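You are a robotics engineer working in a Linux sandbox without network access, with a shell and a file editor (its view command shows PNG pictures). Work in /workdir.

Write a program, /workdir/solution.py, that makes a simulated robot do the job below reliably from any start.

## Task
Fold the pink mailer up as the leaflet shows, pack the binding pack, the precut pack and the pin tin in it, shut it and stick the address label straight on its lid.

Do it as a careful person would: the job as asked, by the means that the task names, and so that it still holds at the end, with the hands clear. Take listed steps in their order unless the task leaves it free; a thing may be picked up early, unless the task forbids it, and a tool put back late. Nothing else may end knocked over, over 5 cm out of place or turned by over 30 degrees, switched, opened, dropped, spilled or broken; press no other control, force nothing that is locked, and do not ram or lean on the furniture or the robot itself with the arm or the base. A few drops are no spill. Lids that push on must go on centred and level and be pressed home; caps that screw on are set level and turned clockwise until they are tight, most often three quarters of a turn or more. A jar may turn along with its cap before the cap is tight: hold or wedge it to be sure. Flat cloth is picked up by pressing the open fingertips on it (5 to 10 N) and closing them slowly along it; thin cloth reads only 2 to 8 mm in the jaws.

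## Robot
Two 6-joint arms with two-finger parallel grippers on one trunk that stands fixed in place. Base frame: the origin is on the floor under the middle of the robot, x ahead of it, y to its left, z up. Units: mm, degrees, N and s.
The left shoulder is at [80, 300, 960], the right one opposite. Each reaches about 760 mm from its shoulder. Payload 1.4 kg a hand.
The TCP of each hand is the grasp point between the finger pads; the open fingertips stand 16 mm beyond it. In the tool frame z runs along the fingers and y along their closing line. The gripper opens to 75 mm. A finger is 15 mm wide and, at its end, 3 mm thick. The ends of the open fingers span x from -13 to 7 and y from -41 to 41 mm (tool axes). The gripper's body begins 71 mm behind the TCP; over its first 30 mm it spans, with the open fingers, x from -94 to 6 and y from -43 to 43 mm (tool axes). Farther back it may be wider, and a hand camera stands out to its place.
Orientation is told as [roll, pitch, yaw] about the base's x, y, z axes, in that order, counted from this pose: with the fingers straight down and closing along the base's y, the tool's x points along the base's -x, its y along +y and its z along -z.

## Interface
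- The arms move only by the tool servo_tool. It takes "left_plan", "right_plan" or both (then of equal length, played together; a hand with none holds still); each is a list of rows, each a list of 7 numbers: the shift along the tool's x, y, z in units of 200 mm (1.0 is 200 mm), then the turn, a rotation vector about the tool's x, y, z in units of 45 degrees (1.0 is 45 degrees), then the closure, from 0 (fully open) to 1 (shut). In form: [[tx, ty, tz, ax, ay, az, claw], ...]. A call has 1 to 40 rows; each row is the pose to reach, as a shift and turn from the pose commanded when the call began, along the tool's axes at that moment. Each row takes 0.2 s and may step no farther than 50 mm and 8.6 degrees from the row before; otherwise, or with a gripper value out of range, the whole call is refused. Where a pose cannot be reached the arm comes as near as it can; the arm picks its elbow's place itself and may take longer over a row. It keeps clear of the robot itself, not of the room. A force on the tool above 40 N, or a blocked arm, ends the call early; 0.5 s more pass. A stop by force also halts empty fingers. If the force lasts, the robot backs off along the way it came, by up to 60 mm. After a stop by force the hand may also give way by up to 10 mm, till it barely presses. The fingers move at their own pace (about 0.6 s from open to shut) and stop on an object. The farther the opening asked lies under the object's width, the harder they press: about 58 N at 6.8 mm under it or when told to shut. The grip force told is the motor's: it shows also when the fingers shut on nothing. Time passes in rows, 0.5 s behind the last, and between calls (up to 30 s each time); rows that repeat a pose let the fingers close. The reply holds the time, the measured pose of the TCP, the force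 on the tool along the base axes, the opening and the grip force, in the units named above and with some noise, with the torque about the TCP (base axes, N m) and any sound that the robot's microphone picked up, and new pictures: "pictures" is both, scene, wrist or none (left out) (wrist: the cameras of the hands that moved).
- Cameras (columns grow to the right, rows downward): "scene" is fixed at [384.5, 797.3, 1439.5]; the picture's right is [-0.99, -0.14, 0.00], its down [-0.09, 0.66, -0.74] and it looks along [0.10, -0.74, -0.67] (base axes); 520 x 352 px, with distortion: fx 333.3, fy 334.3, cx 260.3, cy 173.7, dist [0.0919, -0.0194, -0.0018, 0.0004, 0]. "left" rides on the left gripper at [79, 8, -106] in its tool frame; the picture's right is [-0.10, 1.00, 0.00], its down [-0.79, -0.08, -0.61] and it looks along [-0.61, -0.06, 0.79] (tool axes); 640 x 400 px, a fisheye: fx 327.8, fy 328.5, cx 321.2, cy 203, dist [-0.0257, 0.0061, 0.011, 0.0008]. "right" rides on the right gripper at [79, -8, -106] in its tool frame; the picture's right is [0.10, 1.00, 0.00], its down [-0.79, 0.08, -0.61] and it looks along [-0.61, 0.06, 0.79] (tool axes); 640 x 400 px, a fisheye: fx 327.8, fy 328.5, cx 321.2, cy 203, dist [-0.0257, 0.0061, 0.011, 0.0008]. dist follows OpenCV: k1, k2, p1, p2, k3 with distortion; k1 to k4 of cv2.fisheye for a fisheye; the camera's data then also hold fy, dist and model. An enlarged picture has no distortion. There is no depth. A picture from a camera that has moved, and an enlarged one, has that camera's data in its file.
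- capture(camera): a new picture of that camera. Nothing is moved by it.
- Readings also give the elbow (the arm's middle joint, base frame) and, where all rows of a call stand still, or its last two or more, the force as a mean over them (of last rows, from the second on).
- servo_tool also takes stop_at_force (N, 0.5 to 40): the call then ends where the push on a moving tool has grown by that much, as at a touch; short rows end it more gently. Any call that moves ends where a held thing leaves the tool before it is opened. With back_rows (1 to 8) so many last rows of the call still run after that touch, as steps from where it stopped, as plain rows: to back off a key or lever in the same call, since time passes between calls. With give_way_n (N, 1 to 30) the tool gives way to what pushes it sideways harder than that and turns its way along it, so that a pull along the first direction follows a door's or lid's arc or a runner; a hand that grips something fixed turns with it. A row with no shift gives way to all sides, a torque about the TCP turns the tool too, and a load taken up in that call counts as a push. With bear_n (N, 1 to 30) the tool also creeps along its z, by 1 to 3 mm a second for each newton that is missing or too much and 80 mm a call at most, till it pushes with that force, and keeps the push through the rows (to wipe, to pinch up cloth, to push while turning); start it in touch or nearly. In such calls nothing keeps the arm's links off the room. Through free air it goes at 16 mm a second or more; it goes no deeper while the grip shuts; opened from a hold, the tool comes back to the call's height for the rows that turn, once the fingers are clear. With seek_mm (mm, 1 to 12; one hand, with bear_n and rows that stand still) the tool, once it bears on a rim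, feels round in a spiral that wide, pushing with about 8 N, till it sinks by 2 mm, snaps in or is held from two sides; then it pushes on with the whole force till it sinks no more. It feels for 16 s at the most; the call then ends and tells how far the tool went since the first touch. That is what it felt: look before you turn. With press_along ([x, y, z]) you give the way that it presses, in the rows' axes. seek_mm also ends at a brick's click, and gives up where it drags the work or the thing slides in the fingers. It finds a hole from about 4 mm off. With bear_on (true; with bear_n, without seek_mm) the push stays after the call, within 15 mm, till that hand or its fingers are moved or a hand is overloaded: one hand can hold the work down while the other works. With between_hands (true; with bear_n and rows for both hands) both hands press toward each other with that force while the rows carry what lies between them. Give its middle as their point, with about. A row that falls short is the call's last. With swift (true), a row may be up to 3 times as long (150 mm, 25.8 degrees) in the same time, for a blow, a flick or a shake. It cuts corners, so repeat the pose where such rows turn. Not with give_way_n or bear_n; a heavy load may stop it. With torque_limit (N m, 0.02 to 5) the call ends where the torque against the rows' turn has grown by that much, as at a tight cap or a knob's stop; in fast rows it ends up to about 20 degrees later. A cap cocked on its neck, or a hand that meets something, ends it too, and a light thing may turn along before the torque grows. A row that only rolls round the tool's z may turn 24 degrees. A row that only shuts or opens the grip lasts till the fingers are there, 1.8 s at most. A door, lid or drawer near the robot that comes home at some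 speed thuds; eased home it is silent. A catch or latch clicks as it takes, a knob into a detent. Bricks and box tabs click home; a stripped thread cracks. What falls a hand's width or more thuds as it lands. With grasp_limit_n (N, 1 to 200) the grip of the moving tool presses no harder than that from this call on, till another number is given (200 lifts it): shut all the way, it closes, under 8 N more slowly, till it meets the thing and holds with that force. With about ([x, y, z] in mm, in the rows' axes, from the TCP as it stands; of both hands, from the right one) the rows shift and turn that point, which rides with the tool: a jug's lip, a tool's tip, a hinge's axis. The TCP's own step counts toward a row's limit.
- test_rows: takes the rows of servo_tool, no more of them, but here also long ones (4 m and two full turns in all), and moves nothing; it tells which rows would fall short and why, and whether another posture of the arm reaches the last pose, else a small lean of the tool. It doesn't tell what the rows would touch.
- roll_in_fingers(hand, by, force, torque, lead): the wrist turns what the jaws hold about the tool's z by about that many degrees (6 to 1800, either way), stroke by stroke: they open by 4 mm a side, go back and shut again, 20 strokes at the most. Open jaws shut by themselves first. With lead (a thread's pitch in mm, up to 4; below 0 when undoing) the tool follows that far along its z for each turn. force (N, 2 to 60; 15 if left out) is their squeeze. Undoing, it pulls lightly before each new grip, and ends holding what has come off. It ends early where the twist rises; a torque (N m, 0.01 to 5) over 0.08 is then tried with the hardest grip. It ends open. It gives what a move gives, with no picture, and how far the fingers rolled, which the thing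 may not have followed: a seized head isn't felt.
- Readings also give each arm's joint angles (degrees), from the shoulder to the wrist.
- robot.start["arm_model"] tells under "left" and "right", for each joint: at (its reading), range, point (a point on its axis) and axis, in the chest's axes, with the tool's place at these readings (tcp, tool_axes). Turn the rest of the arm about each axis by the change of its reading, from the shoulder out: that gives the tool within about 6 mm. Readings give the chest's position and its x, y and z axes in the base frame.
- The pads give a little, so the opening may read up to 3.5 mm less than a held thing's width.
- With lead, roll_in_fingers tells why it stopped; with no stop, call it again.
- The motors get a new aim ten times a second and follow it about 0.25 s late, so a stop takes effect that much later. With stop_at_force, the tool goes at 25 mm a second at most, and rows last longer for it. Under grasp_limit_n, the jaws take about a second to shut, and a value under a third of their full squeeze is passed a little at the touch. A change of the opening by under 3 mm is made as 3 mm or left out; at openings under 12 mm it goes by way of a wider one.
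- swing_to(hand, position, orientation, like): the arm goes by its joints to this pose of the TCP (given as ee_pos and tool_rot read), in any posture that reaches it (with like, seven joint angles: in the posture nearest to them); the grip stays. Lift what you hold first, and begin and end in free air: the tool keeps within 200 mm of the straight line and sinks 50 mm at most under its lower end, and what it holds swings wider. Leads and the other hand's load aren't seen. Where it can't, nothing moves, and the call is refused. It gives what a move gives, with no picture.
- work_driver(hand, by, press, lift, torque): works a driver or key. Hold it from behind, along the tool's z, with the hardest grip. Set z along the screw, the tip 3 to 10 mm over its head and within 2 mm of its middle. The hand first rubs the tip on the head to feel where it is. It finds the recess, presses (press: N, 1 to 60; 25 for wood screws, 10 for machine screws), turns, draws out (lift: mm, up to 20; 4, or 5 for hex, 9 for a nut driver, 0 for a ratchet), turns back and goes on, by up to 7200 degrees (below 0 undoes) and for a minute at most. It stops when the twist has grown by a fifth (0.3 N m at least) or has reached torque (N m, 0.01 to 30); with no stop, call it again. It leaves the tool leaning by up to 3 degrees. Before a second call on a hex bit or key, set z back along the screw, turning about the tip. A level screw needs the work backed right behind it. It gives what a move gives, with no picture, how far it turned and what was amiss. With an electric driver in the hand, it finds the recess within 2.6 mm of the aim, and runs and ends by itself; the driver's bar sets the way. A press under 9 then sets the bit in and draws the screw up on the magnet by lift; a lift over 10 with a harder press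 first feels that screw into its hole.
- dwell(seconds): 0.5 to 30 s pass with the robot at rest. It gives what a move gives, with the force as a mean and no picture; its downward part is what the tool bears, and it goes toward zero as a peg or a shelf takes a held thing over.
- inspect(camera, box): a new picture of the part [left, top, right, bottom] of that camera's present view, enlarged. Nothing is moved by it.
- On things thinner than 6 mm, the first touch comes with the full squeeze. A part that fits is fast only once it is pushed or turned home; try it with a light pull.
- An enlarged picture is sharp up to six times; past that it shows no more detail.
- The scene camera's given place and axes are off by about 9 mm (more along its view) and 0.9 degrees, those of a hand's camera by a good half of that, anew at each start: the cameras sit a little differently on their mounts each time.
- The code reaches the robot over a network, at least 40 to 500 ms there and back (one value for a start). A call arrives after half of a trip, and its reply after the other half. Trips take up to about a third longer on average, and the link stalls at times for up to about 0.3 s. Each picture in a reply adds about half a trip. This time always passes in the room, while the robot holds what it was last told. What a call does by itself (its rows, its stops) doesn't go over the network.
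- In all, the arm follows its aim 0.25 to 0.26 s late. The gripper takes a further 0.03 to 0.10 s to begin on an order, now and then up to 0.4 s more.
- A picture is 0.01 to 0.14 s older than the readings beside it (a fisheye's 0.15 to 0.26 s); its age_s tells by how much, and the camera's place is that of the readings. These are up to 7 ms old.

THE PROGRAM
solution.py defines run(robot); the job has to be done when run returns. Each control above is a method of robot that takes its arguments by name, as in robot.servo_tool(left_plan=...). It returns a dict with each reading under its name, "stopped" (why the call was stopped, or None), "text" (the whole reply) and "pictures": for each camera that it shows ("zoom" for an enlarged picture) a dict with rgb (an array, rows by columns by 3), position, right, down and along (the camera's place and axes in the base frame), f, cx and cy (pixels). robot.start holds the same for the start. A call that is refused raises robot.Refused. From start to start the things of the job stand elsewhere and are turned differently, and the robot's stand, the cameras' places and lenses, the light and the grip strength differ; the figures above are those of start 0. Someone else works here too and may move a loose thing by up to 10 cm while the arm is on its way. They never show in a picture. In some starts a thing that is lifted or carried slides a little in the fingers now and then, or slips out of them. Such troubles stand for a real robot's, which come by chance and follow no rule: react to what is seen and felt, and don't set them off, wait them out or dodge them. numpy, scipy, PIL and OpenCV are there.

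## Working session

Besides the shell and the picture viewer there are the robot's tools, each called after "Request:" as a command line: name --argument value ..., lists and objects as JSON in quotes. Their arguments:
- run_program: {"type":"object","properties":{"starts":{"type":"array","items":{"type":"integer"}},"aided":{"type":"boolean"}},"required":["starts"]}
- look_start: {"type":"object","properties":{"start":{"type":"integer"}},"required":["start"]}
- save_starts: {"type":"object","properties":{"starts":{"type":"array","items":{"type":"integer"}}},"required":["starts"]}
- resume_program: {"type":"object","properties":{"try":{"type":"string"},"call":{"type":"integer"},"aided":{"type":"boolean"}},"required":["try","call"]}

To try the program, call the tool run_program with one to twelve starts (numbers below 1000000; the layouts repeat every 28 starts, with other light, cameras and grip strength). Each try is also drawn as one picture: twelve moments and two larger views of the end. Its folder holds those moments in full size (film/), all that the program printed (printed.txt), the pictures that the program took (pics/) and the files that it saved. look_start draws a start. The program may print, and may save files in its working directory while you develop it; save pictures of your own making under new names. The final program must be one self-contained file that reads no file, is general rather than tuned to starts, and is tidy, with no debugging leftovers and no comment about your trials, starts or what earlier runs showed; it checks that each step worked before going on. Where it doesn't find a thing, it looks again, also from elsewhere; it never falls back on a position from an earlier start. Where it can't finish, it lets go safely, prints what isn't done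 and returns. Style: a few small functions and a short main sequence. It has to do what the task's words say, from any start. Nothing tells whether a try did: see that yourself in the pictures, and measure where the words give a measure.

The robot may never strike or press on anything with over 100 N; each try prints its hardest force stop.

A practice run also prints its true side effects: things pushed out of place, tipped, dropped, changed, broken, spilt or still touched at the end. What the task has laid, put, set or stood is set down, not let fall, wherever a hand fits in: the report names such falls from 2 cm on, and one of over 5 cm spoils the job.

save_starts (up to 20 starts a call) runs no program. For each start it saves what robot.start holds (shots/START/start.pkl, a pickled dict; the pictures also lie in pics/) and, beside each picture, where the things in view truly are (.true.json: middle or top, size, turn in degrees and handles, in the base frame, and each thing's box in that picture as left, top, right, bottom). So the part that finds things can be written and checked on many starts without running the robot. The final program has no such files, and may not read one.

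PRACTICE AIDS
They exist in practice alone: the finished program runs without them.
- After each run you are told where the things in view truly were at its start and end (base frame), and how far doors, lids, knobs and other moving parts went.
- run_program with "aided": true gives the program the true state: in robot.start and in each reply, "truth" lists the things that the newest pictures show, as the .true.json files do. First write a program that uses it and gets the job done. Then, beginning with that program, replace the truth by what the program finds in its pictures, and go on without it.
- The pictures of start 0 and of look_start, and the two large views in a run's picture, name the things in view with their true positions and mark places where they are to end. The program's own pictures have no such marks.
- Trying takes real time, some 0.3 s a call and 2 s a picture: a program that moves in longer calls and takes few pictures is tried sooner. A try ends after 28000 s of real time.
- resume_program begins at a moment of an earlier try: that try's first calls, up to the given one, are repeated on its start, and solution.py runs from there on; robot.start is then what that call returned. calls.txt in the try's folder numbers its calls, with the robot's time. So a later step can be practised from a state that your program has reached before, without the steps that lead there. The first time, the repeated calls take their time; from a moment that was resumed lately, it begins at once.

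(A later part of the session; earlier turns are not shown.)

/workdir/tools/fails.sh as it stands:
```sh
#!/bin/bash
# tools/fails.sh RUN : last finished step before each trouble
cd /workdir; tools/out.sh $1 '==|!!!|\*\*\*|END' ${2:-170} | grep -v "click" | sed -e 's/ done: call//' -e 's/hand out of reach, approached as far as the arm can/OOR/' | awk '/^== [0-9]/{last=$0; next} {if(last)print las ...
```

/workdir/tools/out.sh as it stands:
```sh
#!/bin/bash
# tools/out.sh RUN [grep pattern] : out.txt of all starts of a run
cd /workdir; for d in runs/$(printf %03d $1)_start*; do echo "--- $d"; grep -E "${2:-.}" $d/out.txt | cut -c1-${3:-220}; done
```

Request:
run_program --starts '[1,9,14,20,23,16,4,19,6,2,25,13]' --aided true

```text
start 1: the program ran to its end; ended at 1479 s after 779 calls; force stops 0; side effects: none; picture: runs/068_start1/film.png
truly, at the start (base frame, mm): pink mailer middle [480.0, 1.0, 741.0], turned 49.0 degrees; binding pack middle [279.0, -338.0, 748.0], turned 44.0 degrees; pink mailer inside top [477.0, 3.0, 742.0], turned 49.0 degrees; precut pack middle [478.0, 221.0, 748.0], turned -22.0 degrees; pin tin middle [502.0, 303.0, 748.0], turned -93.0 degrees; address label middle [484.0, -406.0, 815.0], turned -124.0 degrees; pink mailer lid middle [345.0, 116.0, 741.0], turned to 0.0 degrees (shut 90.0, open 0.0); pink mailer left inner wall middle [356.0, -144.0, 741.0], turned to 0.0 degrees (shut 90.0, open 0.0); pink mailer left wall top middle [378.0, -119.0, 741.0], turned to 0.0 degrees (shut 90.0, open 0.0); pink mailer left lid wing middle [274.0, 35.0, 741.0], turned to 0.0 degrees (shut 90.0, open 0.0); pink mailer tuck flap middle [281.0, 172.0, 741.0], turned to -0.0 degrees (shut 90.0, open 0.0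); pink mailer back wall middle [412.0, 59.0, 741.0], turned to -0.0 degrees (shut 90.0, open 0.0); pink mailer left outer wall middle [399.0, -94.0, 741.0], turned to -0.0 degrees (shut 90.0, open 0.0); pink mailer left back ear middle [338.0, -31.0, 741.0], turned to 0.0 degrees (shut 90.0, open 0.0); pink mailer left front ear middle [471.0, -145.0, 741.0], turned to -0.0 degrees (shut 90.0, open 0.0); pink mailer right lid wing middle [415.0, 200.0, 741.0], turned to 0.0 degrees (shut 90.0, open 0.0)
truly, at the end (base frame, mm): pink mailer middle [426.0, -14.0, 741.0], turned -75.0 degrees; binding pack middle [431.0, -20.0, 750.0], turned -164.0 degrees; pink mailer inside top [430.0, -13.0, 742.0], turned -75.0 degrees; precut pack middle [415.0, 30.0, 750.0], turned 106.0 degrees; pin tin middle [441.0, -67.0, 750.0], turned 17.0 degrees; address label middle [484.0, -406.0, 815.0], turned -124.0 degrees; cone pin middle [360.0, -675.0, 784.0], turned -90.0 degrees; cone pin middle [405.0, -675.0, 784.0], turned -90.0 degrees; thread guide middle [435.0, -578.0, 753.0], turned -180.0 degrees
truly, parts that move: pink mailer lid turns from 90 (shut) to 0 (open) degrees: 0 at the start, -84.9 to 24.1 on the way, -45.3 at the end; pink mailer left inner wall turns from 90 (shut) to 0 (open) degrees: 0 at the start, -13.7 to 107.3 on the way, 91 at the end; pink mailer left wall top turns from 90 (shut) to 0 (open) degrees: 0 at the start, -13.1 to 101.2 on the way, 89.4 at the end; pink mailer left lid wing turns from 90 (shut) to 0 (open) degrees: 0 at the start, 0 to 0 on the way, 0 at the end; pink mailer tuck flap turns from 90 (shut) to 0 (open) degrees: -0 at the start, -0 to 0.4 on the way, 0.3 at the end; pink mailer back wall turns from 90 (shut)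 to 0 (open) degrees: -0 at the start, -0.7 to 142.3 on the way, 89.1 at the end; pink mailer left outer wall turns from 90 (shut) to 0 (open) degrees: -0 at the start, -8.2 to 90.4 on the way, 89.6 at the end; pink mailer left back ear turns from 90 (shut) to 0 (open) degrees: 0 at the start, -74.4 to 145.8 on the way, 89.5 at the end

start 9: the program ran to its end; ended at 586 s after 245 calls; force stops 0; side effects: none; picture: runs/068_start9/film.png
truly, at the start (base frame, mm): pink mailer middle [302.0, 57.0, 741.0], turned -106.0 degrees; binding pack middle [380.0, -232.0, 748.0], turned -132.0 degrees; pink mailer inside top [306.0, 56.0, 742.0], turned -106.0 degrees; precut pack middle [236.0, 280.0, 748.0], turned 64.0 degrees; pin tin middle [336.0, 408.0, 748.0], turned -98.0 degrees; address label middle [502.0, -260.0, 815.0], turned -116.0 degrees; pink mailer right back ear middle [353.0, -80.0, 741.0], turned to 0.0 degrees (shut 90.0, open 0.0); pink mailer right outer wall middle [266.0, -62.0, 741.0], turned to -0.0 degrees (shut 90.0, open 0.0); pink mailer right wall top middle [257.0, -94.0, 741.0], turned to 0.0 degrees (shut 90.0, open 0.0); pink mailer right inner wall middle [248.0, -126.0, 741.0], turned to 0.0 degrees (shut 90.0, open 0.0); pink mailer right lid wing middle [443.0, -98.0, 741.0], turned to 0.0 degrees (shut 90.0, open 0.0); pink mailer back wall middle [388.0, 32.0, 741.0], turned to -0.0 degrees (shut 90.0, open 0.0); pink mailer right front ear middle [184.0, -30.0, 741.0], turned to -0.0 degrees (shut 90.0, open 0.0); pink mailer lid middle [472.0, 7.0, 741.0], turned to -0.0 degrees (shut 90.0, open 0.0); pink mailer left outer wall middle [337.0, 176.0, 741.0], turned to -0.0 degrees (shut 90.0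, open 0.0); pink mailer left front ear middle [250.0, 194.0, 741.0], turned to -0.0 degrees (shut 90.0, open 0.0)
truly, at the end (base frame, mm): pink mailer middle [302.0, 57.0, 741.0], turned -106.0 degrees; binding pack middle [266.0, -428.0, 748.0], turned 88.0 degrees; pink mailer inside top [306.0, 56.0, 742.0], turned -106.0 degrees; precut pack middle [270.0, 539.0, 748.0], turned 88.0 degrees; pin tin middle [308.0, 419.0, 748.0], turned 148.0 degrees; address label middle [502.0, -260.0, 815.0], turned -116.0 degrees; cone pin middle [360.0, -525.0, 784.0], turned -90.0 degrees; cone pin middle [405.0, -525.0, 784.0], turned -90.0 degrees; cone pin middle [450.0, -525.0, 784.0], turned -90.0 degrees; thread guide middle [435.0, -428.0, 753.0], turned -180.0 degrees; pink mailer left front ear middle [250.0, 194.0, 741.0], turned to -0.0 degrees (shut 90.0, open 0.0)
truly, parts that move: pink mailer right back ear turns from 90 (shut) to 0 (open) degrees: 0 at the start, 0 to 0 on the way, 0 at the end; pink mailer right outer wall turns from 90 (shut) to 0 (open) degrees: -0 at the start, -0 to -0 on the way, -0 at the end; pink mailer right wall top turns from 90 (shut) to 0 (open) degrees: 0 at the start, 0 to 0 on the way, 0 at the end; pink mailer right inner wall turns from 90 (shut) to 0 (open) degrees: 0 at the start, 0 to 0 on the way, 0 at the end; pink mailer right lid wing turns from 90 (shut) to 0 (open) degrees: 0 at the start, 0 to 0 on the way, 0 at the end; pink mailer back wall turns from 90 (shut) to 0 (open) degrees: -0 at the start, -0 to -0 on the way, -0 at the end; pink mailer right front ear turns from 90 (shut) to 0 (open) degrees: -0 at the start, -0 to -0 on the way, -0 at the end; pink mailer lid turns from 90 (shut) to 0 (open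) degrees: -0 at the start, -0 to -0 on the way, -0 at the end

start 14: the program ran to its end; ended at 1265 s after 681 calls; force stops 3, the hardest at 42 N; side effects: none; picture: runs/068_start14/film.png
truly, at the start (base frame, mm): pink mailer middle [495.0, 171.0, 741.0], turned -156.0 degrees; binding pack middle [400.0, -237.0, 748.0], turned 116.0 degrees; pink mailer inside top [496.0, 167.0, 742.0], turned -156.0 degrees; precut pack middle [354.0, 319.0, 748.0], turned -120.0 degrees; pin tin middle [478.0, 367.0, 748.0], turned -148.0 degrees; address label middle [523.0, -287.0, 815.0], turned -94.0 degrees; pink mailer right front ear middle [352.0, 204.0, 741.0], turned to -0.0 degrees (shut 90.0, open 0.0); pink mailer front wall middle [459.0, 252.0, 741.0], turned to 0.0 degrees (shut 90.0, open 0.0); pink mailer right outer wall middle [381.0, 121.0, 741.0], turned to -0.0 degrees (shut 90.0, open 0.0); pink mailer right inner wall middle [320.0, 94.0, 741.0], turned to 0.0 degrees (shut 90.0, open 0.0); pink mailer right wall top middle [350.0, 108.0, 741.0], turned to 0.0 degrees (shut 90.0, open 0.0); pink mailer right back ear middle [423.0, 43.0, 741.0], turned to 0.0 degrees (shut 90.0, open 0.0); pink mailer left front ear middle [567.0, 298.0, 741.0], turned to -0.0 degrees (shut 90.0, open 0.0); pink mailer right lid wing middle [467.0, -37.0, 741.0], turned to 0.0 degrees (shut 90.0, open 0.0); pink mailer left outer wall middle [609.0, 221.0, 741.0], turned to -0.0 degrees (shut 90.0, open 0.0); pink mailer back wall middle [531.0, 89.0, 741.0], turned to -0.0 degrees (shut 90.0, open 0.0)
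truly, at the end (base frame, mm): pink mailer middle [457.0, 35.0, 741.0], turned -74.0 degrees; binding pack middle [324.0, -368.0, 748.0], turned 88.0 degrees; pink mailer inside top [461.0, 36.0, 742.0], turned -74.0 degrees; precut pack middle [351.0, 492.0, 748.0], turned 27.0 degrees; pin tin middle [471.0, 489.0, 748.0], turned -62.0 degrees; address label middle [523.0, -287.0, 815.0], turned -94.0 degrees; cone pin middle [410.0, -575.0, 784.0], turned -90.0 degrees; cone pin middle [455.0, -575.0, 784.0], turned -90.0 degrees
truly, parts that move: pink mailer right front ear turns from 90 (shut) to 0 (open) degrees: -0 at the start, -1.1 to -0 on the way, -0.6 at the end; pink mailer front wall turns from 90 (shut) to 0 (open) degrees: 0 at the start, 0 to 137.7 on the way, 82.2 at the end; pink mailer right outer wall turns from 90 (shut) to 0 (open) degrees: -0 at the start, -0 to 1.8 on the way, 0.4 at the end; pink mailer right inner wall turns from 90 (shut) to 0 (open) degrees: 0 at the start, 0 to 5.5 on the way, 1.2 at the end; pink mailer right wall top turns from 90 (shut) to 0 (open) degrees: 0 at the start, 0 to 8.3 on the way, 1.2 at the end; pink mailer right back ear turns from 90 (shut) to 0 (open) degrees: 0 at the start, -66.4 to 1.4 on the way, -31.1 at the end; pink mailer left front ear turns from 90 (shut) to 0 (open) degrees: -0 at the start, -1.1 to 150.1 on the way, 89.9 at the end; pink mailer right lid wing turns from 90 (shut) to 0 (open) degrees: 0 at the start, 0 to 1 on the way, 1 at the end

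start 20: the program ran to its end; ended at 1291 s after 719 calls; force stops 0; side effects: none; picture: runs/068_start20/film.png
truly, at the start (base frame, mm): pink mailer middle [447.0, -48.0, 741.0], turned -58.0 degrees; binding pack middle [345.0, -317.0, 748.0], turned 28.0 degrees; pink mailer inside top [451.0, -46.0, 742.0], turned -58.0 degrees; precut pack middle [384.0, 217.0, 748.0], turned -15.0 degrees; pin tin middle [476.0, 208.0, 748.0], turned -159.0 degrees; address label middle [465.0, -429.0, 815.0], turned -64.0 degrees; pink mailer left inner wall middle [347.0, 114.0, 741.0], turned to 0.0 degrees (shut 90.0, open 0.0); pink mailer left wall top middle [365.0, 86.0, 741.0], turned to 0.0 degrees (shut 90.0, open 0.0); pink mailer left outer wall middle [382.0, 57.0, 741.0], turned to -0.0 degrees (shut 90.0, open 0.0); pink mailer left front ear middle [311.0, 5.0, 741.0], turned to -0.0 degrees (shut 90.0, open 0.0); pink mailer right front ear middle [434.0, -194.0, 741.0], turned to -0.0 degrees (shut 90.0, open 0.0); pink mailer left back ear middle [461.0, 97.0, 741.0], turned to 0.0 degrees (shut 90.0, open 0.0); pink mailer front wall middle [372.0, -95.0, 741.0], turned to 0.0 degrees (shut 90.0, open 0.0); pink mailer right outer wall middle [513.0, -154.0, 741.0], turned to -0.0 degrees (shut 90.0, open 0.0); label feeder middle [499.0, -412.0, 777.0], turned -64.0 degrees; pink mailer right wall top middle [530.0, -183.0, 741.0], turned to 0.0 degrees (shut 90.0, open 0.0)
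truly, at the end (base frame, mm): pink mailer middle [412.0, 0.0, 741.0], turned -75.0 degrees; binding pack middle [418.0, -5.0, 750.0], turned 15.0 degrees; pink mailer inside top [415.0, 1.0, 742.0], turned -75.0 degrees; precut pack middle [402.0, 45.0, 750.0], turned 107.0 degrees; pin tin middle [428.0, -51.0, 750.0], turned -163.0 degrees; address label middle [465.0, -429.0, 815.0], turned -64.0 degrees; cone pin middle [410.0, -675.0, 784.0], turned -90.0 degrees
truly, parts that move: pink mailer left inner wall turns from 90 (shut) to 0 (open) degrees: 0 at the start, -13.1 to 106.9 on the way, 94.1 at the end; pink mailer left wall top turns from 90 (shut) to 0 (open) degrees: 0 at the start, -12.8 to 88.6 on the way, 85.2 at the end; pink mailer left outer wall turns from 90 (shut) to 0 (open) degrees: -0 at the start, -7.6 to 90.4 on the way, 89.6 at the end; pink mailer left front ear turns from 90 (shut) to 0 (open) degrees: -0 at the start, -1.6 to 148.1 on the way, 89.5 at the end; pink mailer right front ear turns from 90 (shut) to 0 (open) degrees: -0 at the start, -1.6 to 150.6 on the way, 89.5 at the end; pink mailer left back ear turns from 90 (shut) to 0 (open) degrees: 0 at the start, -55.3 to 144 on the way, 89.5 at the end; pink mailer front wall turns from 90 (shut) to 0 (open) degrees: 0 at the start, 0 to 138 on the way, 87.6 at the end; pink mailer right outer wall turns from 90 (shut) to 0 (open) degrees: -0 at the start, -0 to 90.4 on the way, 89.6 at the end

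start 23: the program ran to its end; ended at 1300 s after 606 calls; force stops 2, the hardest at 42 N; side effects: none; picture: runs/068_start23/film.png
truly, at the start (base frame, mm): pink mailer middle [380.0, -40.0, 741.0], turned -61.0 degrees; binding pack middle [382.0, -390.0, 748.0], turned -20.0 degrees; pink mailer inside top [384.0, -38.0, 742.0], turned -61.0 degrees; precut pack middle [306.0, 197.0, 750.0], turned 76.0 degrees; pin tin middle [533.0, 89.0, 750.0], turned -92.0 degrees; address label middle [494.0, -436.0, 815.0], turned -64.0 degrees; pink mailer left outer wall middle [319.0, 68.0, 741.0], turned to -0.0 degrees (shut 90.0, open 0.0); pink mailer left wall top middle [303.0, 97.0, 741.0], turned to -0.0 degrees (shut 90.0, open 0.0); pink mailer left inner wall middle [287.0, 126.0, 741.0], turned to -0.0 degrees (shut 90.0, open 0.0); pink mailer right front ear middle [361.0, -185.0, 741.0], turned to -0.0 degrees (shut 90.0, open 0.0); pink mailer left back ear middle [400.0, 105.0, 741.0], turned to 0.0 degrees (shut 90.0, open 0.0); pink mailer left front ear middle [246.0, 18.0, 741.0], turned to -0.0 degrees (shut 90.0, open 0.0); pink mailer right inner wall middle [474.0, -206.0, 741.0], turned to -0.0 degrees (shut 90.0, open 0.0); pink mailer right wall top middle [458.0, -178.0, 741.0], turned to -0.0 degrees (shut 90.0, open 0.0); pink mailer right outer wall middle [441.0, -149.0, 741.0], turned to -0.0 degrees (shut 90.0, open 0.0); pink mailer back wall middle [458.0, 4.0, 741.0], turned to -0.0 degrees (shut 90.0, open 0.0)
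truly, at the end (base frame, mm): pink mailer middle [445.0, 63.0, 741.0], turned -70.0 degrees; binding pack middle [330.0, -419.0, 748.0], turned 60.0 degrees; precut pack middle [319.0, 445.0, 748.0], turned -179.0 degrees; pin tin middle [562.0, 329.0, 748.0], turned -28.0 degrees; address label middle [494.0, -436.0, 815.0], turned -64.0 degrees; cone pin middle [410.0, -725.0, 784.0], turned -90.0 degrees
truly, parts that move: pink mailer left outer wall turns from 90 (shut) to 0 (open) degrees: -0 at the start, -6.5 to 90.4 on the way, 51.4 at the end; pink mailer left wall top turns from 90 (shut) to 0 (open) degrees: -0 at the start, -9.8 to 64.3 on the way, 32.1 at the end; pink mailer left inner wall turns from 90 (shut) to 0 (open) degrees: -0 at the start, -10.1 to 122.7 on the way, 70.7 at the end; pink mailer right front ear turns from 90 (shut) to 0 (open) degrees: -0 at the start, -1.4 to -0 on the way, -0.9 at the end; pink mailer left back ear turns from 90 (shut) to 0 (open) degrees: 0 at the start, -36 to 159.8 on the way, 94.2 at the end; pink mailer left front ear turns from 90 (shut) to 0 (open) degrees: -0 at the start, -2.1 to 156.7 on the way, 93 at the end; pink mailer right inner wall turns from 90 (shut) to 0 (open) degrees: -0 at the start, -0 to 5.1 on the way, 1.3 at the end; pink mailer right wall top turns from 90 (shut) to 0 (open) degrees: -0 at the start, -0 to 7.6 on the way, 1.2 at the end

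start 16: the program ran to its end; ended at 2421 s after 1174 calls; force stops 0; side effects: none; picture: runs/068_start16/film.png
truly, at the start (base frame, mm): pink mailer middle [490.0, 19.0, 741.0], turned 142.0 degrees; binding pack middle [330.0, -349.0, 748.0], turned 116.0 degrees; pink mailer inside top [488.0, 16.0, 742.0], turned 142.0 degrees; precut pack middle [334.0, 248.0, 748.0], turned -123.0 degrees; pin tin middle [481.0, 239.0, 748.0], turned 22.0 degrees; address label middle [592.0, -363.0, 815.0], turned -122.0 degrees; pink mailer right inner wall middle [341.0, 137.0, 741.0], turned to 0.0 degrees (shut 90.0, open 0.0); pink mailer right wall top middle [367.0, 117.0, 741.0], turned to 0.0 degrees (shut 90.0, open 0.0); pink mailer right outer wall middle [393.0, 96.0, 741.0], turned to -0.0 degrees (shut 90.0, open 0.0); pink mailer right back ear middle [344.0, 22.0, 741.0], turned to 0.0 degrees (shut 90.0, open 0.0); pink mailer right front ear middle [453.0, 160.0, 741.0], turned to -0.0 degrees (shut 90.0, open 0.0); pink mailer right lid wing middle [294.0, -55.0, 741.0], turned to 0.0 degrees (shut 90.0, open 0.0); pink mailer back wall middle [435.0, -51.0, 741.0], turned to -0.0 degrees (shut 90.0, open 0.0); pink mailer tuck flap middle [327.0, -187.0, 741.0], turned to -0.0 degrees (shut 90.0, open 0.0); pink mailer lid middle [380.0, -121.0, 741.0], turned to 0.0 degrees (shut 90.0, open 0.0); pink mailer front wall middle [546.0, 89.0, 741.0], turned to 0.0 degrees (shut 90.0, open 0.0)
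truly, at the end (base frame, mm): pink mailer middle [432.0, 14.0, 741.0], turned -48.0 degrees; binding pack middle [436.0, 5.0, 750.0], turned -141.0 degrees; precut pack middle [404.0, 50.0, 750.0], turned 131.0 degrees; pin tin middle [460.0, -40.0, 750.0], turned -141.0 degrees; address label middle [441.0, 15.0, 837.0], turned -48.0 degrees; cone pin middle [410.0, -675.0, 784.0], turned -90.0 degrees; cone pin middle [455.0, -675.0, 784.0], turned -90.0 degrees
truly, parts that move: pink mailer right inner wall turns from 90 (shut) to 0 (open) degrees: 0 at the start, 0 to 108.2 on the way, 91.5 at the end; pink mailer right wall top turns from 90 (shut) to 0 (open) degrees: 0 at the start, 0 to 104.1 on the way, 87.8 at the end; pink mailer right outer wall turns from 90 (shut) to 0 (open) degrees: -0 at the start, -0 to 90.4 on the way, 89.6 at the end; pink mailer right back ear turns from 90 (shut) to 0 (open) degrees: 0 at the start, -61.9 to 142.7 on the way, 89.5 at the end; pink mailer right front ear turns from 90 (shut) to 0 (open) degrees: -0 at the start, -0.9 to 146.1 on the way, 89.5 at the end; pink mailer right lid wing turns from 90 (shut) to 0 (open) degrees: 0 at the start, 0 to 150.8 on the way, 89.9 at the end; pink mailer back wall turns from 90 (shut) to 0 (open) degrees: -0 at the start, -0.8 to 161 on the way, 91.2 at the end; pink mailer tuck flap turns from 90 (shut) to 0 (open) degrees: -0 at the start, -0 to 114.8 on the way, 54.5 at the end

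start 4: the program ran to its end; ended at 1922 s after 980 calls; force stops 0; side effects: none; picture: runs/068_start4/film.png
truly, at the start (base frame, mm): pink mailer middle [437.0, 52.0, 741.0], turned -52.0 degrees; binding pack middle [590.0, -334.0, 748.0], turned -160.0 degrees; pink mailer inside top [440.0, 54.0, 742.0], turned -52.0 degrees; precut pack middle [613.0, 144.0, 750.0], turned -99.0 degrees; pin tin middle [562.0, 261.0, 750.0], turned 102.0 degrees; address label middle [694.0, -376.0, 815.0], turned -89.0 degrees; pink mailer left front ear middle [295.0, 89.0, 741.0], turned to -0.0 degrees (shut 90.0, open 0.0); pink mailer left outer wall middle [360.0, 149.0, 741.0], turned to 0.0 degrees (shut 90.0, open 0.0); pink mailer left wall top middle [339.0, 175.0, 741.0], turned to -0.0 degrees (shut 90.0, open 0.0); pink mailer left inner wall middle [319.0, 201.0, 741.0], turned to -0.0 degrees (shut 90.0, open 0.0); pink mailer front wall middle [367.0, -4.0, 741.0], turned to 0.0 degrees (shut 90.0, open 0.0); pink mailer left back ear middle [433.0, 198.0, 741.0], turned to 0.0 degrees (shut 90.0, open 0.0); pink mailer right front ear middle [440.0, -95.0, 741.0], turned to -0.0 degrees (shut 90.0, open 0.0); pink mailer back wall middle [507.0, 107.0, 741.0], turned to -0.0 degrees (shut 90.0, open 0.0); pink mailer left lid wing middle [510.0, 248.0, 741.0], turned to 0.0 degrees (shut 90.0, open 0.0); pink mailer right outer wall middle [514.0, -46.0, 741.0], turned to -0.0 degrees (shut 90.0, open 0.0)
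truly, at the end (base frame, mm): address label middle [441.0, -40.0, 802.0], turned -78.0 degrees
truly, parts that move: pink mailer left front ear turns from 90 (shut) to 0 (open) degrees: -0 at the start, -0.5 to 149 on the way, 89.5 at the end; pink mailer left outer wall turns from 90 (shut) to 0 (open) degrees: 0 at the start, -7.8 to 90.4 on the way, 89.6 at the end; pink mailer left wall top turns from 90 (shut) to 0 (open) degrees: -0 at the start, -11.5 to 100.8 on the way, 88.7 at the end; pink mailer left inner wall turns from 90 (shut) to 0 (open) degrees: -0 at the start, -11.8 to 108.7 on the way, 90.7 at the end; pink mailer front wall turns from 90 (shut) to 0 (open) degrees: 0 at the start, 0 to 136.8 on the way, 89.4 at the end; pink mailer left back ear turns from 90 (shut) to 0 (open) degrees: 0 at the start, -69.7 to 144.4 on the way, 89.5 at the end; pink mailer right front ear turns from 90 (shut) to 0 (open) degrees: -0 at the start, -0.2 to 145.9 on the way, 89.5 at the end; pink mailer back wall turns from 90 (shut) to 0 (open) degrees: -0 at the start, -1.9 to 143.8 on the way, 90.9 at the end

start 19: the program ran to its end; ended at 928 s after 486 calls; force stops 0; side effects: none; picture: runs/068_start19/film.png
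truly, at the start (base frame, mm): pink mailer middle [411.0, 90.0, 741.0], turned -89.0 degrees; binding pack middle [485.0, -311.0, 748.0], turned 176.0 degrees; pink mailer inside top [415.0, 90.0, 742.0], turned -89.0 degrees; precut pack middle [427.0, 412.0, 748.0], turned -58.0 degrees; pin tin middle [625.0, 305.0, 748.0], turned 48.0 degrees; address label middle [595.0, -123.0, 815.0], turned -109.0 degrees; pink mailer left front ear middle [321.0, 205.0, 741.0], turned to -0.0 degrees (shut 90.0, open 0.0); pink mailer right front ear middle [324.0, -28.0, 741.0], turned to -0.0 degrees (shut 90.0, open 0.0); pink mailer left outer wall middle [409.0, 214.0, 741.0], turned to -0.0 degrees (shut 90.0, open 0.0); pink mailer left wall top middle [409.0, 247.0, 741.0], turned to 0.0 degrees (shut 90.0, open 0.0); pink mailer right wall top middle [413.0, -68.0, 741.0], turned to 0.0 degrees (shut 90.0, open 0.0); pink mailer right inner wall middle [413.0, -101.0, 741.0], turned to 0.0 degrees (shut 90.0, open 0.0); pink mailer front wall middle [321.0, 88.0, 741.0], turned to 0.0 degrees (shut 90.0, open 0.0); pink mailer right outer wall middle [412.0, -35.0, 741.0], turned to -0.0 degrees (shut 90.0, open 0.0); pink mailer left inner wall middle [408.0, 280.0, 741.0], turned to 0.0 degrees (shut 90.0, open 0.0); pink mailer left back ear middle [497.0, 208.0, 741.0], turned to 0.0 degrees (shut 90.0, open 0.0)
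truly, at the end (base frame, mm): pink mailer middle [408.0, 116.0, 741.0], turned -48.0 degrees; binding pack middle [565.0, -307.0, 748.0], turned 149.0 degrees; pink mailer inside top [411.0, 119.0, 742.0], turned -48.0 degrees; precut pack middle [415.0, 538.0, 748.0], turned -120.0 degrees; pin tin middle [532.0, 539.0, 748.0], turned -30.0 degrees; address label middle [595.0, -123.0, 815.0], turned -109.0 degrees; pink mailer left inner wall middle [281.0, 258.0, 742.0], turned to 0.4 degrees (shut 90.0, open 0.0)
truly, parts that move: pink mailer left front ear turns from 90 (shut) to 0 (open) degrees: -0 at the start, -0.6 to -0 on the way, -0.6 at the end; pink mailer right front ear turns from 90 (shut) to 0 (open) degrees: -0 at the start, -0 to 0.5 on the way, 0.5 at the end; pink mailer left outer wall turns from 90 (shut) to 0 (open) degrees: -0 at the start, -7.1 to 0.6 on the way, 0.1 at the end; pink mailer left wall top turns from 90 (shut) to 0 (open) degrees: 0 at the start, -10.8 to 0.5 on the way, 0.5 at the end; pink mailer right wall top turns from 90 (shut) to 0 (open) degrees: 0 at the start, 0 to 7.2 on the way, 0.8 at the end; pink mailer right inner wall turns from 90 (shut) to 0 (open) degrees: 0 at the start, 0 to 6.5 on the way, 0.9 at the end; pink mailer front wall turns from 90 (shut) to 0 (open) degrees: 0 at the start, 0 to 136.7 on the way, 81.3 at the end; pink mailer right outer wall turns from 90 (shut) to 0 (open) degrees: -0 at the start, -0 to 1.8 on the way, 0.7 at the end

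start 6: the program ran to its end; ended at 2201 s after 981 calls; force stops 0; side effects: none; picture: runs/068_start6/film.png
truly, at the start (base frame, mm): pink mailer middle [416.0, -35.0, 741.0], turned -96.0 degrees; binding pack middle [692.0, -236.0, 748.0], turned 172.0 degrees; pink mailer inside top [420.0, -35.0, 742.0], turned -96.0 degrees; precut pack middle [578.0, 164.0, 748.0], turned 55.0 degrees; pin tin middle [446.0, 248.0, 748.0], turned 6.0 degrees; address label middle [584.0, -418.0, 815.0], turned -53.0 degrees; pink mailer right inner wall middle [395.0, -224.0, 741.0], turned to 0.0 degrees (shut 90.0, open 0.0); pink mailer right wall top middle [399.0, -191.0, 741.0], turned to 0.0 degrees (shut 90.0, open 0.0); pink mailer right front ear middle [316.0, -141.0, 741.0], turned to -0.0 degrees (shut 90.0, open 0.0); pink mailer right outer wall middle [402.0, -158.0, 741.0], turned to -0.0 degrees (shut 90.0, open 0.0); pink mailer right back ear middle [490.0, -160.0, 741.0], turned to 0.0 degrees (shut 90.0, open 0.0); pink mailer front wall middle [327.0, -25.0, 741.0], turned to 0.0 degrees (shut 90.0, open 0.0); pink mailer back wall middle [505.0, -44.0, 741.0], turned to -0.0 degrees (shut 90.0, open 0.0); pink mailer right lid wing middle [582.0, -162.0, 741.0], turned to 0.0 degrees (shut 90.0, open 0.0); label feeder middle [615.0, -396.0, 777.0], turned -53.0 degrees; pink mailer lid middle [593.0, -54.0, 741.0], turned to -0.0 degrees (shut 90.0, open 0.0)
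truly, at the end (base frame, mm): address label middle [409.0, -26.0, 802.0], turned -74.0 degrees; cone pin middle [460.0, -675.0, 784.0], turned -90.0 degrees
truly, parts that move: pink mailer right inner wall turns from 90 (shut) to 0 (open) degrees: 0 at the start, 0 to 106.9 on the way, 91.6 at the end; pink mailer right wall top turns from 90 (shut) to 0 (open) degrees: 0 at the start, 0 to 100.9 on the way, 87.7 at the end; pink mailer right front ear turns from 90 (shut) to 0 (open) degrees: -0 at the start, -1 to 146.4 on the way, 89.5 at the end; pink mailer right outer wall turns from 90 (shut) to 0 (open) degrees: -0 at the start, -0 to 90.4 on the way, 89.6 at the end; pink mailer right back ear turns from 90 (shut) to 0 (open) degrees: 0 at the start, -69.2 to 143.6 on the way, 89.5 at the end; pink mailer front wall turns from 90 (shut) to 0 (open) degrees: 0 at the start, 0 to 137.5 on the way, 89.2 at the end; pink mailer back wall turns from 90 (shut) to 0 (open) degrees: -0 at the start, -0.9 to 142.6 on the way, 91.1 at the end; pink mailer right lid wing turns from 90 (shut) to 0 (open) degrees: 0 at the start, 0 to 156.3 on the way, 92.9 at the end

start 2: the program ran to its end; ended at 1416 s after 727 calls; force stops 1, the hardest at 40 N; side effects: none; picture: runs/068_start2/film.png
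truly, at the start (base frame, mm): pink mailer middle [444.0, 93.0, 741.0], turned -124.0 degrees; binding pack middle [422.0, -274.0, 748.0], turned 105.0 degrees; pink mailer inside top [448.0, 91.0, 742.0], turned -124.0 degrees; precut pack middle [611.0, 369.0, 748.0], turned -4.0 degrees; pin tin middle [495.0, 356.0, 748.0], turned 121.0 degrees; address label middle [644.0, -234.0, 815.0], turned -81.0 degrees; pink mailer right inner wall middle [337.0, -64.0, 741.0], turned to 0.0 degrees (shut 90.0, open 0.0); pink mailer right wall top middle [355.0, -37.0, 741.0], turned to 0.0 degrees (shut 90.0, open 0.0); pink mailer right front ear middle [306.0, 46.0, 741.0], turned to -0.0 degrees (shut 90.0, open 0.0); pink mailer right outer wall middle [374.0, -10.0, 741.0], turned to -0.0 degrees (shut 90.0, open 0.0); pink mailer right back ear middle [451.0, -53.0, 741.0], turned to 0.0 degrees (shut 90.0, open 0.0); pink mailer front wall middle [371.0, 144.0, 741.0], turned to 0.0 degrees (shut 90.0, open 0.0); pink mailer right lid wing middle [531.0, -98.0, 741.0], turned to 0.0 degrees (shut 90.0, open 0.0); pink mailer back wall middle [518.0, 43.0, 741.0], turned to -0.0 degrees (shut 90.0, open 0.0); pink mailer left front ear middle [438.0, 239.0, 741.0], turned to -0.0 degrees (shut 90.0, open 0.0); pink mailer lid middle [591.0, -7.0, 741.0], turned to -0.0 degrees (shut 90.0, open 0.0)
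truly, at the end (base frame, mm): pink mailer middle [445.0, -23.0, 741.0], turned -104.0 degrees; binding pack middle [376.0, -426.0, 748.0], turned 60.0 degrees; pink mailer inside top [448.0, -24.0, 742.0], turned -104.0 degrees; pin tin middle [506.0, 399.0, 748.0], turned 89.0 degrees; cone pin middle [460.0, -525.0, 784.0], turned -90.0 degrees
truly, parts that move: pink mailer right inner wall turns from 90 (shut) to 0 (open) degrees: 0 at the start, 0 to 31.1 on the way, 13.3 at the end; pink mailer right wall top turns from 90 (shut) to 0 (open) degrees: 0 at the start, 0 to 158.7 on the way, 87.3 at the end; pink mailer right front ear turns from 90 (shut) to 0 (open) degrees: -0 at the start, -1.4 to 146.6 on the way, 87.7 at the end; pink mailer right outer wall turns from 90 (shut) to 0 (open) degrees: -0 at the start, -2.4 to 90.6 on the way, 11.3 at the end; pink mailer right back ear turns from 90 (shut) to 0 (open) degrees: 0 at the start, -73.9 to 142.1 on the way, 84.3 at the end; pink mailer front wall turns from 90 (shut) to 0 (open) degrees: 0 at the start, 0 to 138.2 on the way, 91.1 at the end; pink mailer right lid wing turns from 90 (shut) to 0 (open) degrees: 0 at the start, 0 to 1.4 on the way, 1.2 at the end; pink mailer back wall turns from 90 (shut) to 0 (open) degrees: -0 at the start, -1.5 to 130.5 on the way, 89.6 at the end

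start 25: the program ran to its end; ended at 810 s after 425 calls; force stops 0; side effects: none; picture: runs/068_start25/film.png
truly, at the start (base frame, mm): pink mailer middle [512.0, 158.0, 741.0], turned 133.0 degrees; binding pack middle [526.0, -164.0, 748.0], turned -35.0 degrees; pink mailer inside top [509.0, 155.0, 742.0], turned 133.0 degrees; precut pack middle [539.0, 403.0, 748.0], turned -169.0 degrees; pin tin middle [719.0, 289.0, 748.0], turned 127.0 degrees; address label middle [703.0, -185.0, 815.0], turned -96.0 degrees; pink mailer tuck flap middle [318.0, -20.0, 741.0], turned to -0.0 degrees (shut 90.0, open 0.0); pink mailer lid middle [381.0, 37.0, 741.0], turned to -0.0 degrees (shut 90.0, open 0.0); pink mailer right back ear middle [368.0, 184.0, 741.0], turned to 0.0 degrees (shut 90.0, open 0.0); pink mailer right lid wing middle [306.0, 116.0, 741.0], turned to 0.0 degrees (shut 90.0, open 0.0); pink mailer right inner wall middle [382.0, 298.0, 741.0], turned to -0.0 degrees (shut 90.0, open 0.0); pink mailer left lid wing middle [453.0, -43.0, 741.0], turned to 0.0 degrees (shut 90.0, open 0.0); pink mailer right wall top middle [405.0, 274.0, 741.0], turned to -0.0 degrees (shut 90.0, open 0.0); pink mailer right outer wall middle [427.0, 249.0, 741.0], turned to -0.0 degrees (shut 90.0, open 0.0); pink mailer back wall middle [446.0, 97.0, 741.0], turned to -0.0 degrees (shut 90.0, open 0.0); pink mailer right front ear middle [497.0, 303.0, 741.0], turned to -0.0 degrees (shut 90.0, open 0.0)
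truly, at the end (base frame, mm): pink mailer middle [512.0, 158.0, 741.0], turned 133.0 degrees; binding pack middle [604.0, -305.0, 748.0], turned -1.0 degrees; pink mailer inside top [509.0, 155.0, 742.0], turned 133.0 degrees; precut pack middle [539.0, 403.0, 748.0], turned -169.0 degrees; pin tin middle [727.0, 392.0, 748.0], turned 127.0 degrees; address label middle [703.0, -185.0, 815.0], turned -96.0 degrees
truly, parts that move: pink mailer tuck flap turns from 90 (shut) to 0 (open) degrees: -0 at the start, -0 to -0 on the way, -0 at the end; pink mailer lid turns from 90 (shut) to 0 (open) degrees: -0 at the start, -0 to -0 on the way, -0 at the end; pink mailer right back ear turns from 90 (shut) to 0 (open) degrees: 0 at the start, 0 to 0 on the way, 0 at the end; pink mailer right lid wing turns from 90 (shut) to 0 (open) degrees: 0 at the start, 0 to 0 on the way, 0 at the end; pink mailer right inner wall turns from 90 (shut) to 0 (open) degrees: -0 at the start, -0 to -0 on the way, -0 at the end; pink mailer left lid wing turns from 90 (shut) to 0 (open) degrees: 0 at the start, 0 to 0 on the way, 0 at the end; pink mailer right wall top turns from 90 (shut) to 0 (open) degrees: -0 at the start, -0 to -0 on the way, -0 at the end; pink mailer right outer wall turns from 90 (shut) to 0 (open) degrees: -0 at the start, -0 to -0 on the way, -0 at the end

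start 13: the program ran to its end; ended at 1998 s after 970 calls; force stops 0; side effects: none; picture: runs/068_start13/film.png
truly, at the start (base frame, mm): pink mailer middle [466.0, 172.0, 741.0], turned -97.0 degrees; binding pack middle [446.0, -148.0, 748.0], turned -121.0 degrees; pink mailer inside top [470.0, 172.0, 742.0], turned -97.0 degrees; precut pack middle [662.0, 370.0, 748.0], turned 3.0 degrees; pin tin middle [565.0, 466.0, 748.0], turned -163.0 degrees; address label middle [631.0, -138.0, 815.0], turned -84.0 degrees; pink mailer right front ear middle [365.0, 66.0, 741.0], turned to -0.0 degrees (shut 90.0, open 0.0); pink mailer right inner wall middle [444.0, -17.0, 741.0], turned to 0.0 degrees (shut 90.0, open 0.0); pink mailer left front ear middle [392.0, 298.0, 741.0], turned to -0.0 degrees (shut 90.0, open 0.0); pink mailer right wall top middle [448.0, 15.0, 741.0], turned to 0.0 degrees (shut 90.0, open 0.0); pink mailer front wall middle [377.0, 182.0, 741.0], turned to 0.0 degrees (shut 90.0, open 0.0); pink mailer right outer wall middle [451.0, 49.0, 741.0], turned to -0.0 degrees (shut 90.0, open 0.0); pink mailer left outer wall middle [480.0, 296.0, 741.0], turned to -0.0 degrees (shut 90.0, open 0.0); pink mailer left wall top middle [484.0, 329.0, 741.0], turned to 0.0 degrees (shut 90.0, open 0.0); pink mailer left inner wall middle [488.0, 362.0, 741.0], turned to 0.0 degrees (shut 90.0, open 0.0); pink mailer right back ear middle [540.0, 46.0, 741.0], turned to 0.0 degrees (shut 90.0, open 0.0)
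truly, at the end (base frame, mm): address label middle [421.0, -31.0, 802.0], turned -79.0 degrees
truly, parts that move: pink mailer right front ear turns from 90 (shut) to 0 (open) degrees: -0 at the start, -0.9 to 142.9 on the way, 89.5 at the end; pink mailer right inner wall turns from 90 (shut) to 0 (open) degrees: 0 at the start, 0 to 106.7 on the way, 91.8 at the end; pink mailer left front ear turns from 90 (shut) to 0 (open) degrees: -0 at the start, -0.8 to 147.6 on the way, 89.5 at the end; pink mailer right wall top turns from 90 (shut) to 0 (open) degrees: 0 at the start, 0 to 101.1 on the way, 87.6 at the end; pink mailer front wall turns from 90 (shut) to 0 (open) degrees: 0 at the start, 0 to 137.5 on the way, 89.3 at the end; pink mailer right outer wall turns from 90 (shut) to 0 (open) degrees: -0 at the start, -0 to 90.4 on the way, 89.6 at the end; pink mailer left outer wall turns from 90 (shut) to 0 (open) degrees: -0 at the start, -6.6 to 90.4 on the way, 89.6 at the end; pink mailer left wall top turns from 90 (shut) to 0 (open) degrees: 0 at the start, -10.1 to 92.2 on the way, 86.9 at the end
```

```bash
cd /workdir
tools/fails.sh 68 200; for d in runs/068_start*; do echo -n "$d "; stat -c '%y' $d/solution.py $d/log.pkl | cut -c12-19 | tr '\n' ' '; echo; done
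```

```text
--- runs/068_start1
== 8 pack the pin tin 651 t=1258 cpu=57 mem=311
   [665] !!! the precut pack is not between the fingers ['stow:1867', 'pick:1380']
   [679] !!! the precut pack has been moved ['stow:1867', 'pick:1375']
== 9 pack the precut pack 721 t=1380 cpu=73 mem=311
   [735] !!! the mailer does not look as it should ['fold_tuck:1917', 'hold_lid:1882', 'take_hold:1557', 'approach:1541', 'look:2227', 'look:843']
   [753] !!! the mailer does not look as it should ['fold_tuck:1917', 'hold_lid:1882', 'take_hold:1557', 'approach:1541', 'look:2227', 'look:843']
   [771] !!! the mailer does not look as it should ['fold_tuck:1917', 'hold_lid:1882', 'take_hold:1557', 'approach:1541', 'look:2227', 'look:843']
== FAILED in fold the tuck at call 779: Failed('fold_tuck failed 3 times') ['attempt:2144']
--- runs/068_start13
== 12 fold the left wing 795 t=1662 cpu=71 mem=312
   [844] !!! the lid crease stands at 85 degrees ['shut:1968', 'check:1592']
== 16 check lid and label 961 t=1980 cpu=87 mem=312
[970] peek END true [422 -32 741 -79   0] off [10.2  1.   0.1] rt=88(96) ro=90(96) lt=87(98) li=92(89) rw=93 lw=91(97) lid=91 tuck=89
--- runs/068_start14
== 4 raise the back wall 483 t=894 cpu=24 mem=311
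   [561] *** {'stopped': 'stopped in row 2 (left hand): the force on the tool passed its limit at 40 N (the readings are from after the stop); the commanded pose is now the measured one'}
   [561] !!! stopped in row 2 (left hand): the force on the tool passed its limit at 40 N (the readings are from after the stop); the commanded pose is now the measured one ['build_side:1826', 'fold_s
   [617] *** {'stopped': 'stopped in row 5 (left hand): the force on the tool passed its limit at 42 N (the readings are from after the stop); the commanded pose is now the measured one'}
   [617] !!! stopped in row 5 (left hand): the force on the tool passed its limit at 42 N (the readings are from after the stop); the commanded pose is now the measured one ['build_side:1826', 'fold_s
   [671] *** {'stopped': 'stopped in row 4 (left hand): the force on the tool passed its limit at 42 N (the readings are from after the stop); the commanded pose is now the measured one'}
   [671] !!! stopped in row 4 (left hand): the force on the tool passed its limit at 42 N (the readings are from after the stop); the commanded pose is now the measured one ['build_side:1826', 'fold_s
== FAILED in build the left wall at call 681: Failed('build_side failed 3 times') ['attempt:2144']
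--- runs/068_start16
== 12 fold the left wing 806 t=1692 cpu=68 mem=311
   [852] !!! the lid crease stands at 55 degrees ['shut:1968', 'check:1592']
== 15 press the label down 994 t=2059 cpu=112 mem=311
   [1049] !!! the mailer does not look as it should ['check_label:2095', 'shut:1967', 'look:2227', 'look:843']
   [1107] !!! the mailer does not look as it should ['check_label:2095', 'shut:1967', 'look:2227', 'look:843']
   [1166] !!! the mailer does not look as it should ['check_label:2095', 'shut:1967', 'look:2227', 'look:843']
== FAILED in check lid and label at call 1174: Failed('check_label failed 3 times') ['attempt:2144']
--- runs/068_start19
== 3 raise the front wall 371 t=720 cpu=22 mem=311
   [409] !!! the left hand missed the lid ['fold_back:1725', 'take_lid:1712']
   [442] !!! the left hand missed the lid ['fold_back:1725', 'take_lid:1712']
   [476] !!! the left hand missed the lid ['fold_back:1725', 'take_lid:1712']
== FAILED in raise the back wall at call 486: Failed('fold_back failed 3 times') ['attempt:2144']
--- runs/068_start2
== 5 build the left wall 503 t=987 cpu=25 mem=311
   [593] *** {'stopped': 'stopped in row 4 (right hand): the force on the tool passed its limit at 40 N (the readings are from after the stop); the commanded pose is now the measured one'}
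   [593] !!! stopped in row 4 (right hand): the force on the tool passed its limit at 40 N (the readings are from after the stop); the commanded pose is now the measured one ['build_side:1826', 'fold_
   [654] !!! the right outer crease stands at 17 degrees ['build_side:1826', 'fold_side:1811', 'check:1592']
   [717] !!! the right outer crease stands at 14 degrees ['build_side:1826', 'fold_side:1811', 'check:1592']
== FAILED in build the right wall at call 727: Failed('build_side failed 3 times') ['attempt:2144']
--- runs/068_start20
== 9 pack the precut pack 666 t=1212 cpu=47 mem=311
   [675] !!! the mailer does not look as it should ['fold_tuck:1917', 'hold_lid:1882', 'take_hold:1557', 'approach:1541', 'look:2227', 'look:843']
   [693] !!! the mailer does not look as it should ['fold_tuck:1917', 'hold_lid:1882', 'take_hold:1557', 'approach:1541', 'look:2227', 'look:843']
   [711] !!! the mailer does not look as it should ['fold_tuck:1917', 'hold_lid:1882', 'take_hold:1557', 'approach:1541', 'look:2227', 'look:843']
== FAILED in fold the tuck at call 719: Failed('fold_tuck failed 3 times') ['attempt:2144']
--- runs/068_start23
== 2 move the packs aside 204 t=458 cpu=19 mem=311
   [210] !!! the mailer does not look as it should ['fold_front:1647', 'look:2227', 'look:843']
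== 4 raise the back wall 405 t=871 cpu=28 mem=311
   [486] !!! the left outer crease stands at 52 degrees ['build_side:1826', 'fold_side:1811', 'check:1592']
   [539] *** {'stopped': 'stopped in row 5 (left hand): the force on the tool passed its limit at 42 N (the readings are from after the stop); the commanded pose is now the measured one'}
   [539] !!! stopped in row 5 (left hand): the force on the tool passed its limit at 42 N (the readings are from after the stop); the commanded pose is now the measured one ['build_side:1826', 'fold_s
   [596] *** {'stopped': 'stopped in row 6 (left hand): the force on the tool passed its limit at 42 N (the readings are from after the stop); the commanded pose is now the measured one'}
   [596] !!! stopped in row 6 (left hand): the force on the tool passed its limit at 42 N (the readings are from after the stop); the commanded pose is now the measured one ['build_side:1826', 'fold_s
== FAILED in build the left wall at call 606: Failed('build_side failed 3 times') ['attempt:2144']
--- runs/068_start25
== 1 find the packs 141 t=314 cpu=16 mem=311
   [177] !!! the pin tin is not between the fingers ['park:1433', 'pick:1380']
   [190] !!! the pin tin has been moved ['park:1433', 'pick:1375']
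   [210] !!! the left hand cannot reach its work ['park:1433', 'pick:1382', 'move:414', 'move:506', 'motor_pose:410']
   [231] !!! the left hand cannot reach its work ['park:1433', 'pick:1382', 'move:414', 'move:506', 'motor_pose:410']
   [239] !!! park failed 4 times ['clear_table:1442', 'attempt:2144']
   [261] !!! the left hand cannot reach its work ['park:1433', 'pick:1382', 'move:414', 'move:506', 'motor_pose:410']
   [282] !!! the left hand cannot reach its work ['park:1433', 'pick:1382', 'move:414', 'move:506', 'motor_pose:410']
   [301] !!! the left hand cannot reach its work ['park:1433', 'pick:1382', 'move:414', 'move:506', 'motor_pose:410']
   [323] !!! the left hand cannot reach its work ['park:1433', 'pick:1382', 'move:414', 'move:506', 'motor_pose:410']
   [331] !!! park failed 4 times ['clear_table:1442', 'attempt:2144']
   [350] !!! the left hand cannot reach its work ['park:1433', 'pick:1382', 'move:414', 'move:506', 'motor_pose:410']
   [357] *** {'stopped': 'stopped in row 25 (left hand): the arm was blocked; the commanded pose is now the measured one'}
   [370] !!! the left hand cannot reach its work ['park:1433', 'pick:1382', 'move:414', 'move:506', 'motor_pose:410']
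   [390] !!! the left hand cannot reach its work ['park:1433', 'pick:1382', 'move:414', 'move:506', 'motor_pose:410']
   [411] !!! the left hand cannot reach its work ['park:1433', 'pick:1382', 'move:414', 'move:506', 'motor_pose:410']
   [419] !!! park failed 4 times ['clear_table:1442', 'attempt:2144']
== FAILED in move the packs aside at call 425: Failed('clear_table failed 3 times') ['attempt:2144']
--- runs/068_start4
== 7 pack the binding pack 591 t=1161 cpu=31 mem=311
   [605] *** {'stopped': 'stopped in row 4 (left hand): the held thing left the tool; the commanded pose is now the measured one'}
   [605] !!! stopped in row 4 (left hand): the held thing left the tool; the commanded pose is now the measured one ['stow:1867', 'pick:1382', 'move:414', 'move:516']
== 15 press the label down 933 t=1829 cpu=82 mem=311
   [941] !!! the label is not seen on the lid ['check_label:2102']
   [955] !!! the label is not seen on the lid ['check_label:2102']
   [972] !!! the label is not seen on the lid ['check_label:2102']
== FAILED in check lid and label at call 980: Failed('check_label failed 3 times') ['attempt:2144']
--- runs/068_start6
== 15 press the label down 924 t=2075 cpu=90 mem=311
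   [932] !!! the label is not seen on the lid ['check_label:2102']
   [949] !!! the label is not seen on the lid ['check_label:2102']
   [973] !!! the label is not seen on the lid ['check_label:2102']
== FAILED in check lid and label at call 981: Failed('check_label failed 3 times') ['attempt:2144']
--- runs/068_start9
== 2 move the packs aside 198 t=446 cpu=20 mem=311
   [203] *** {'right OOR': 'row 38 (row 38: the arm would meet the other arm; short by 12.0 mm and 2.0 degrees)'}
   [203] !!! the right hand fell short of its way ['fold_front:1649', 'get_under_front:1627', 'drag_to_edge:1530', 'drag:1498', 'travel:454', 'move:414', 'move:509', 'play:534']
   [219] *** {'right OOR': 'row 38 (row 38: the arm would meet the other arm; short by 10.0 mm and 1.0 degrees)'}
   [219] !!! the right hand fell short of its way ['fold_front:1649', 'get_under_front:1627', 'drag_to_edge:1530', 'drag:1498', 'travel:454', 'move:414', 'move:509', 'play:534']
   [221] *** {'left OOR': 'row 5 (row 5: the arm would meet the other arm; short by 3.0 mm and 0.0 degrees)'}
   [224] *** {'right OOR': 'row 5 (row 5: the arm would meet the other arm; short by 6.0 mm and 0.0 degrees)'}
   [235] *** {'right OOR': 'row 38 (row 38: the arm would meet the other arm; short by 13.0 mm and 2.0 degrees)'}
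   [235] !!! the right hand fell short of its way ['fold_front:1649', 'get_under_front:1627', 'drag_to_edge:1530', 'drag:1498', 'travel:454', 'move:414', 'move:509', 'play:534']
   [237] *** {'left OOR': 'row 5 (row 5: the arm would meet the other arm; short by 14.0 mm and 0.0 degrees)'}
   [240] *** {'right OOR': 'row 5 (row 5: the arm would meet the other arm; short by 16.0 mm and 0.0 degrees)'}
== FAILED in raise the front wall at call 245: Failed('fold_front failed 3 times') ['attempt:2144']
runs/068_start1 10:43:38 11:23:32 
runs/068_start13 10:43:17 11:44:21 
runs/068_start14 10:44:03 11:19:56 
runs/068_start16 10:43:38 11:52:06 
runs/068_start19 10:43:59 11:03:29 
runs/068_start2 10:43:18 11:23:50 
runs/068_start20 10:44:05 11:20:55 
runs/068_start23 10:43:38 11:20:36 
runs/068_start25 10:44:06 10:55:20 
runs/068_start4 10:43:18 11:39:10 
runs/068_start6 10:43:18 11:46:29 
runs/068_start9 10:43:37 10:52:09 
```

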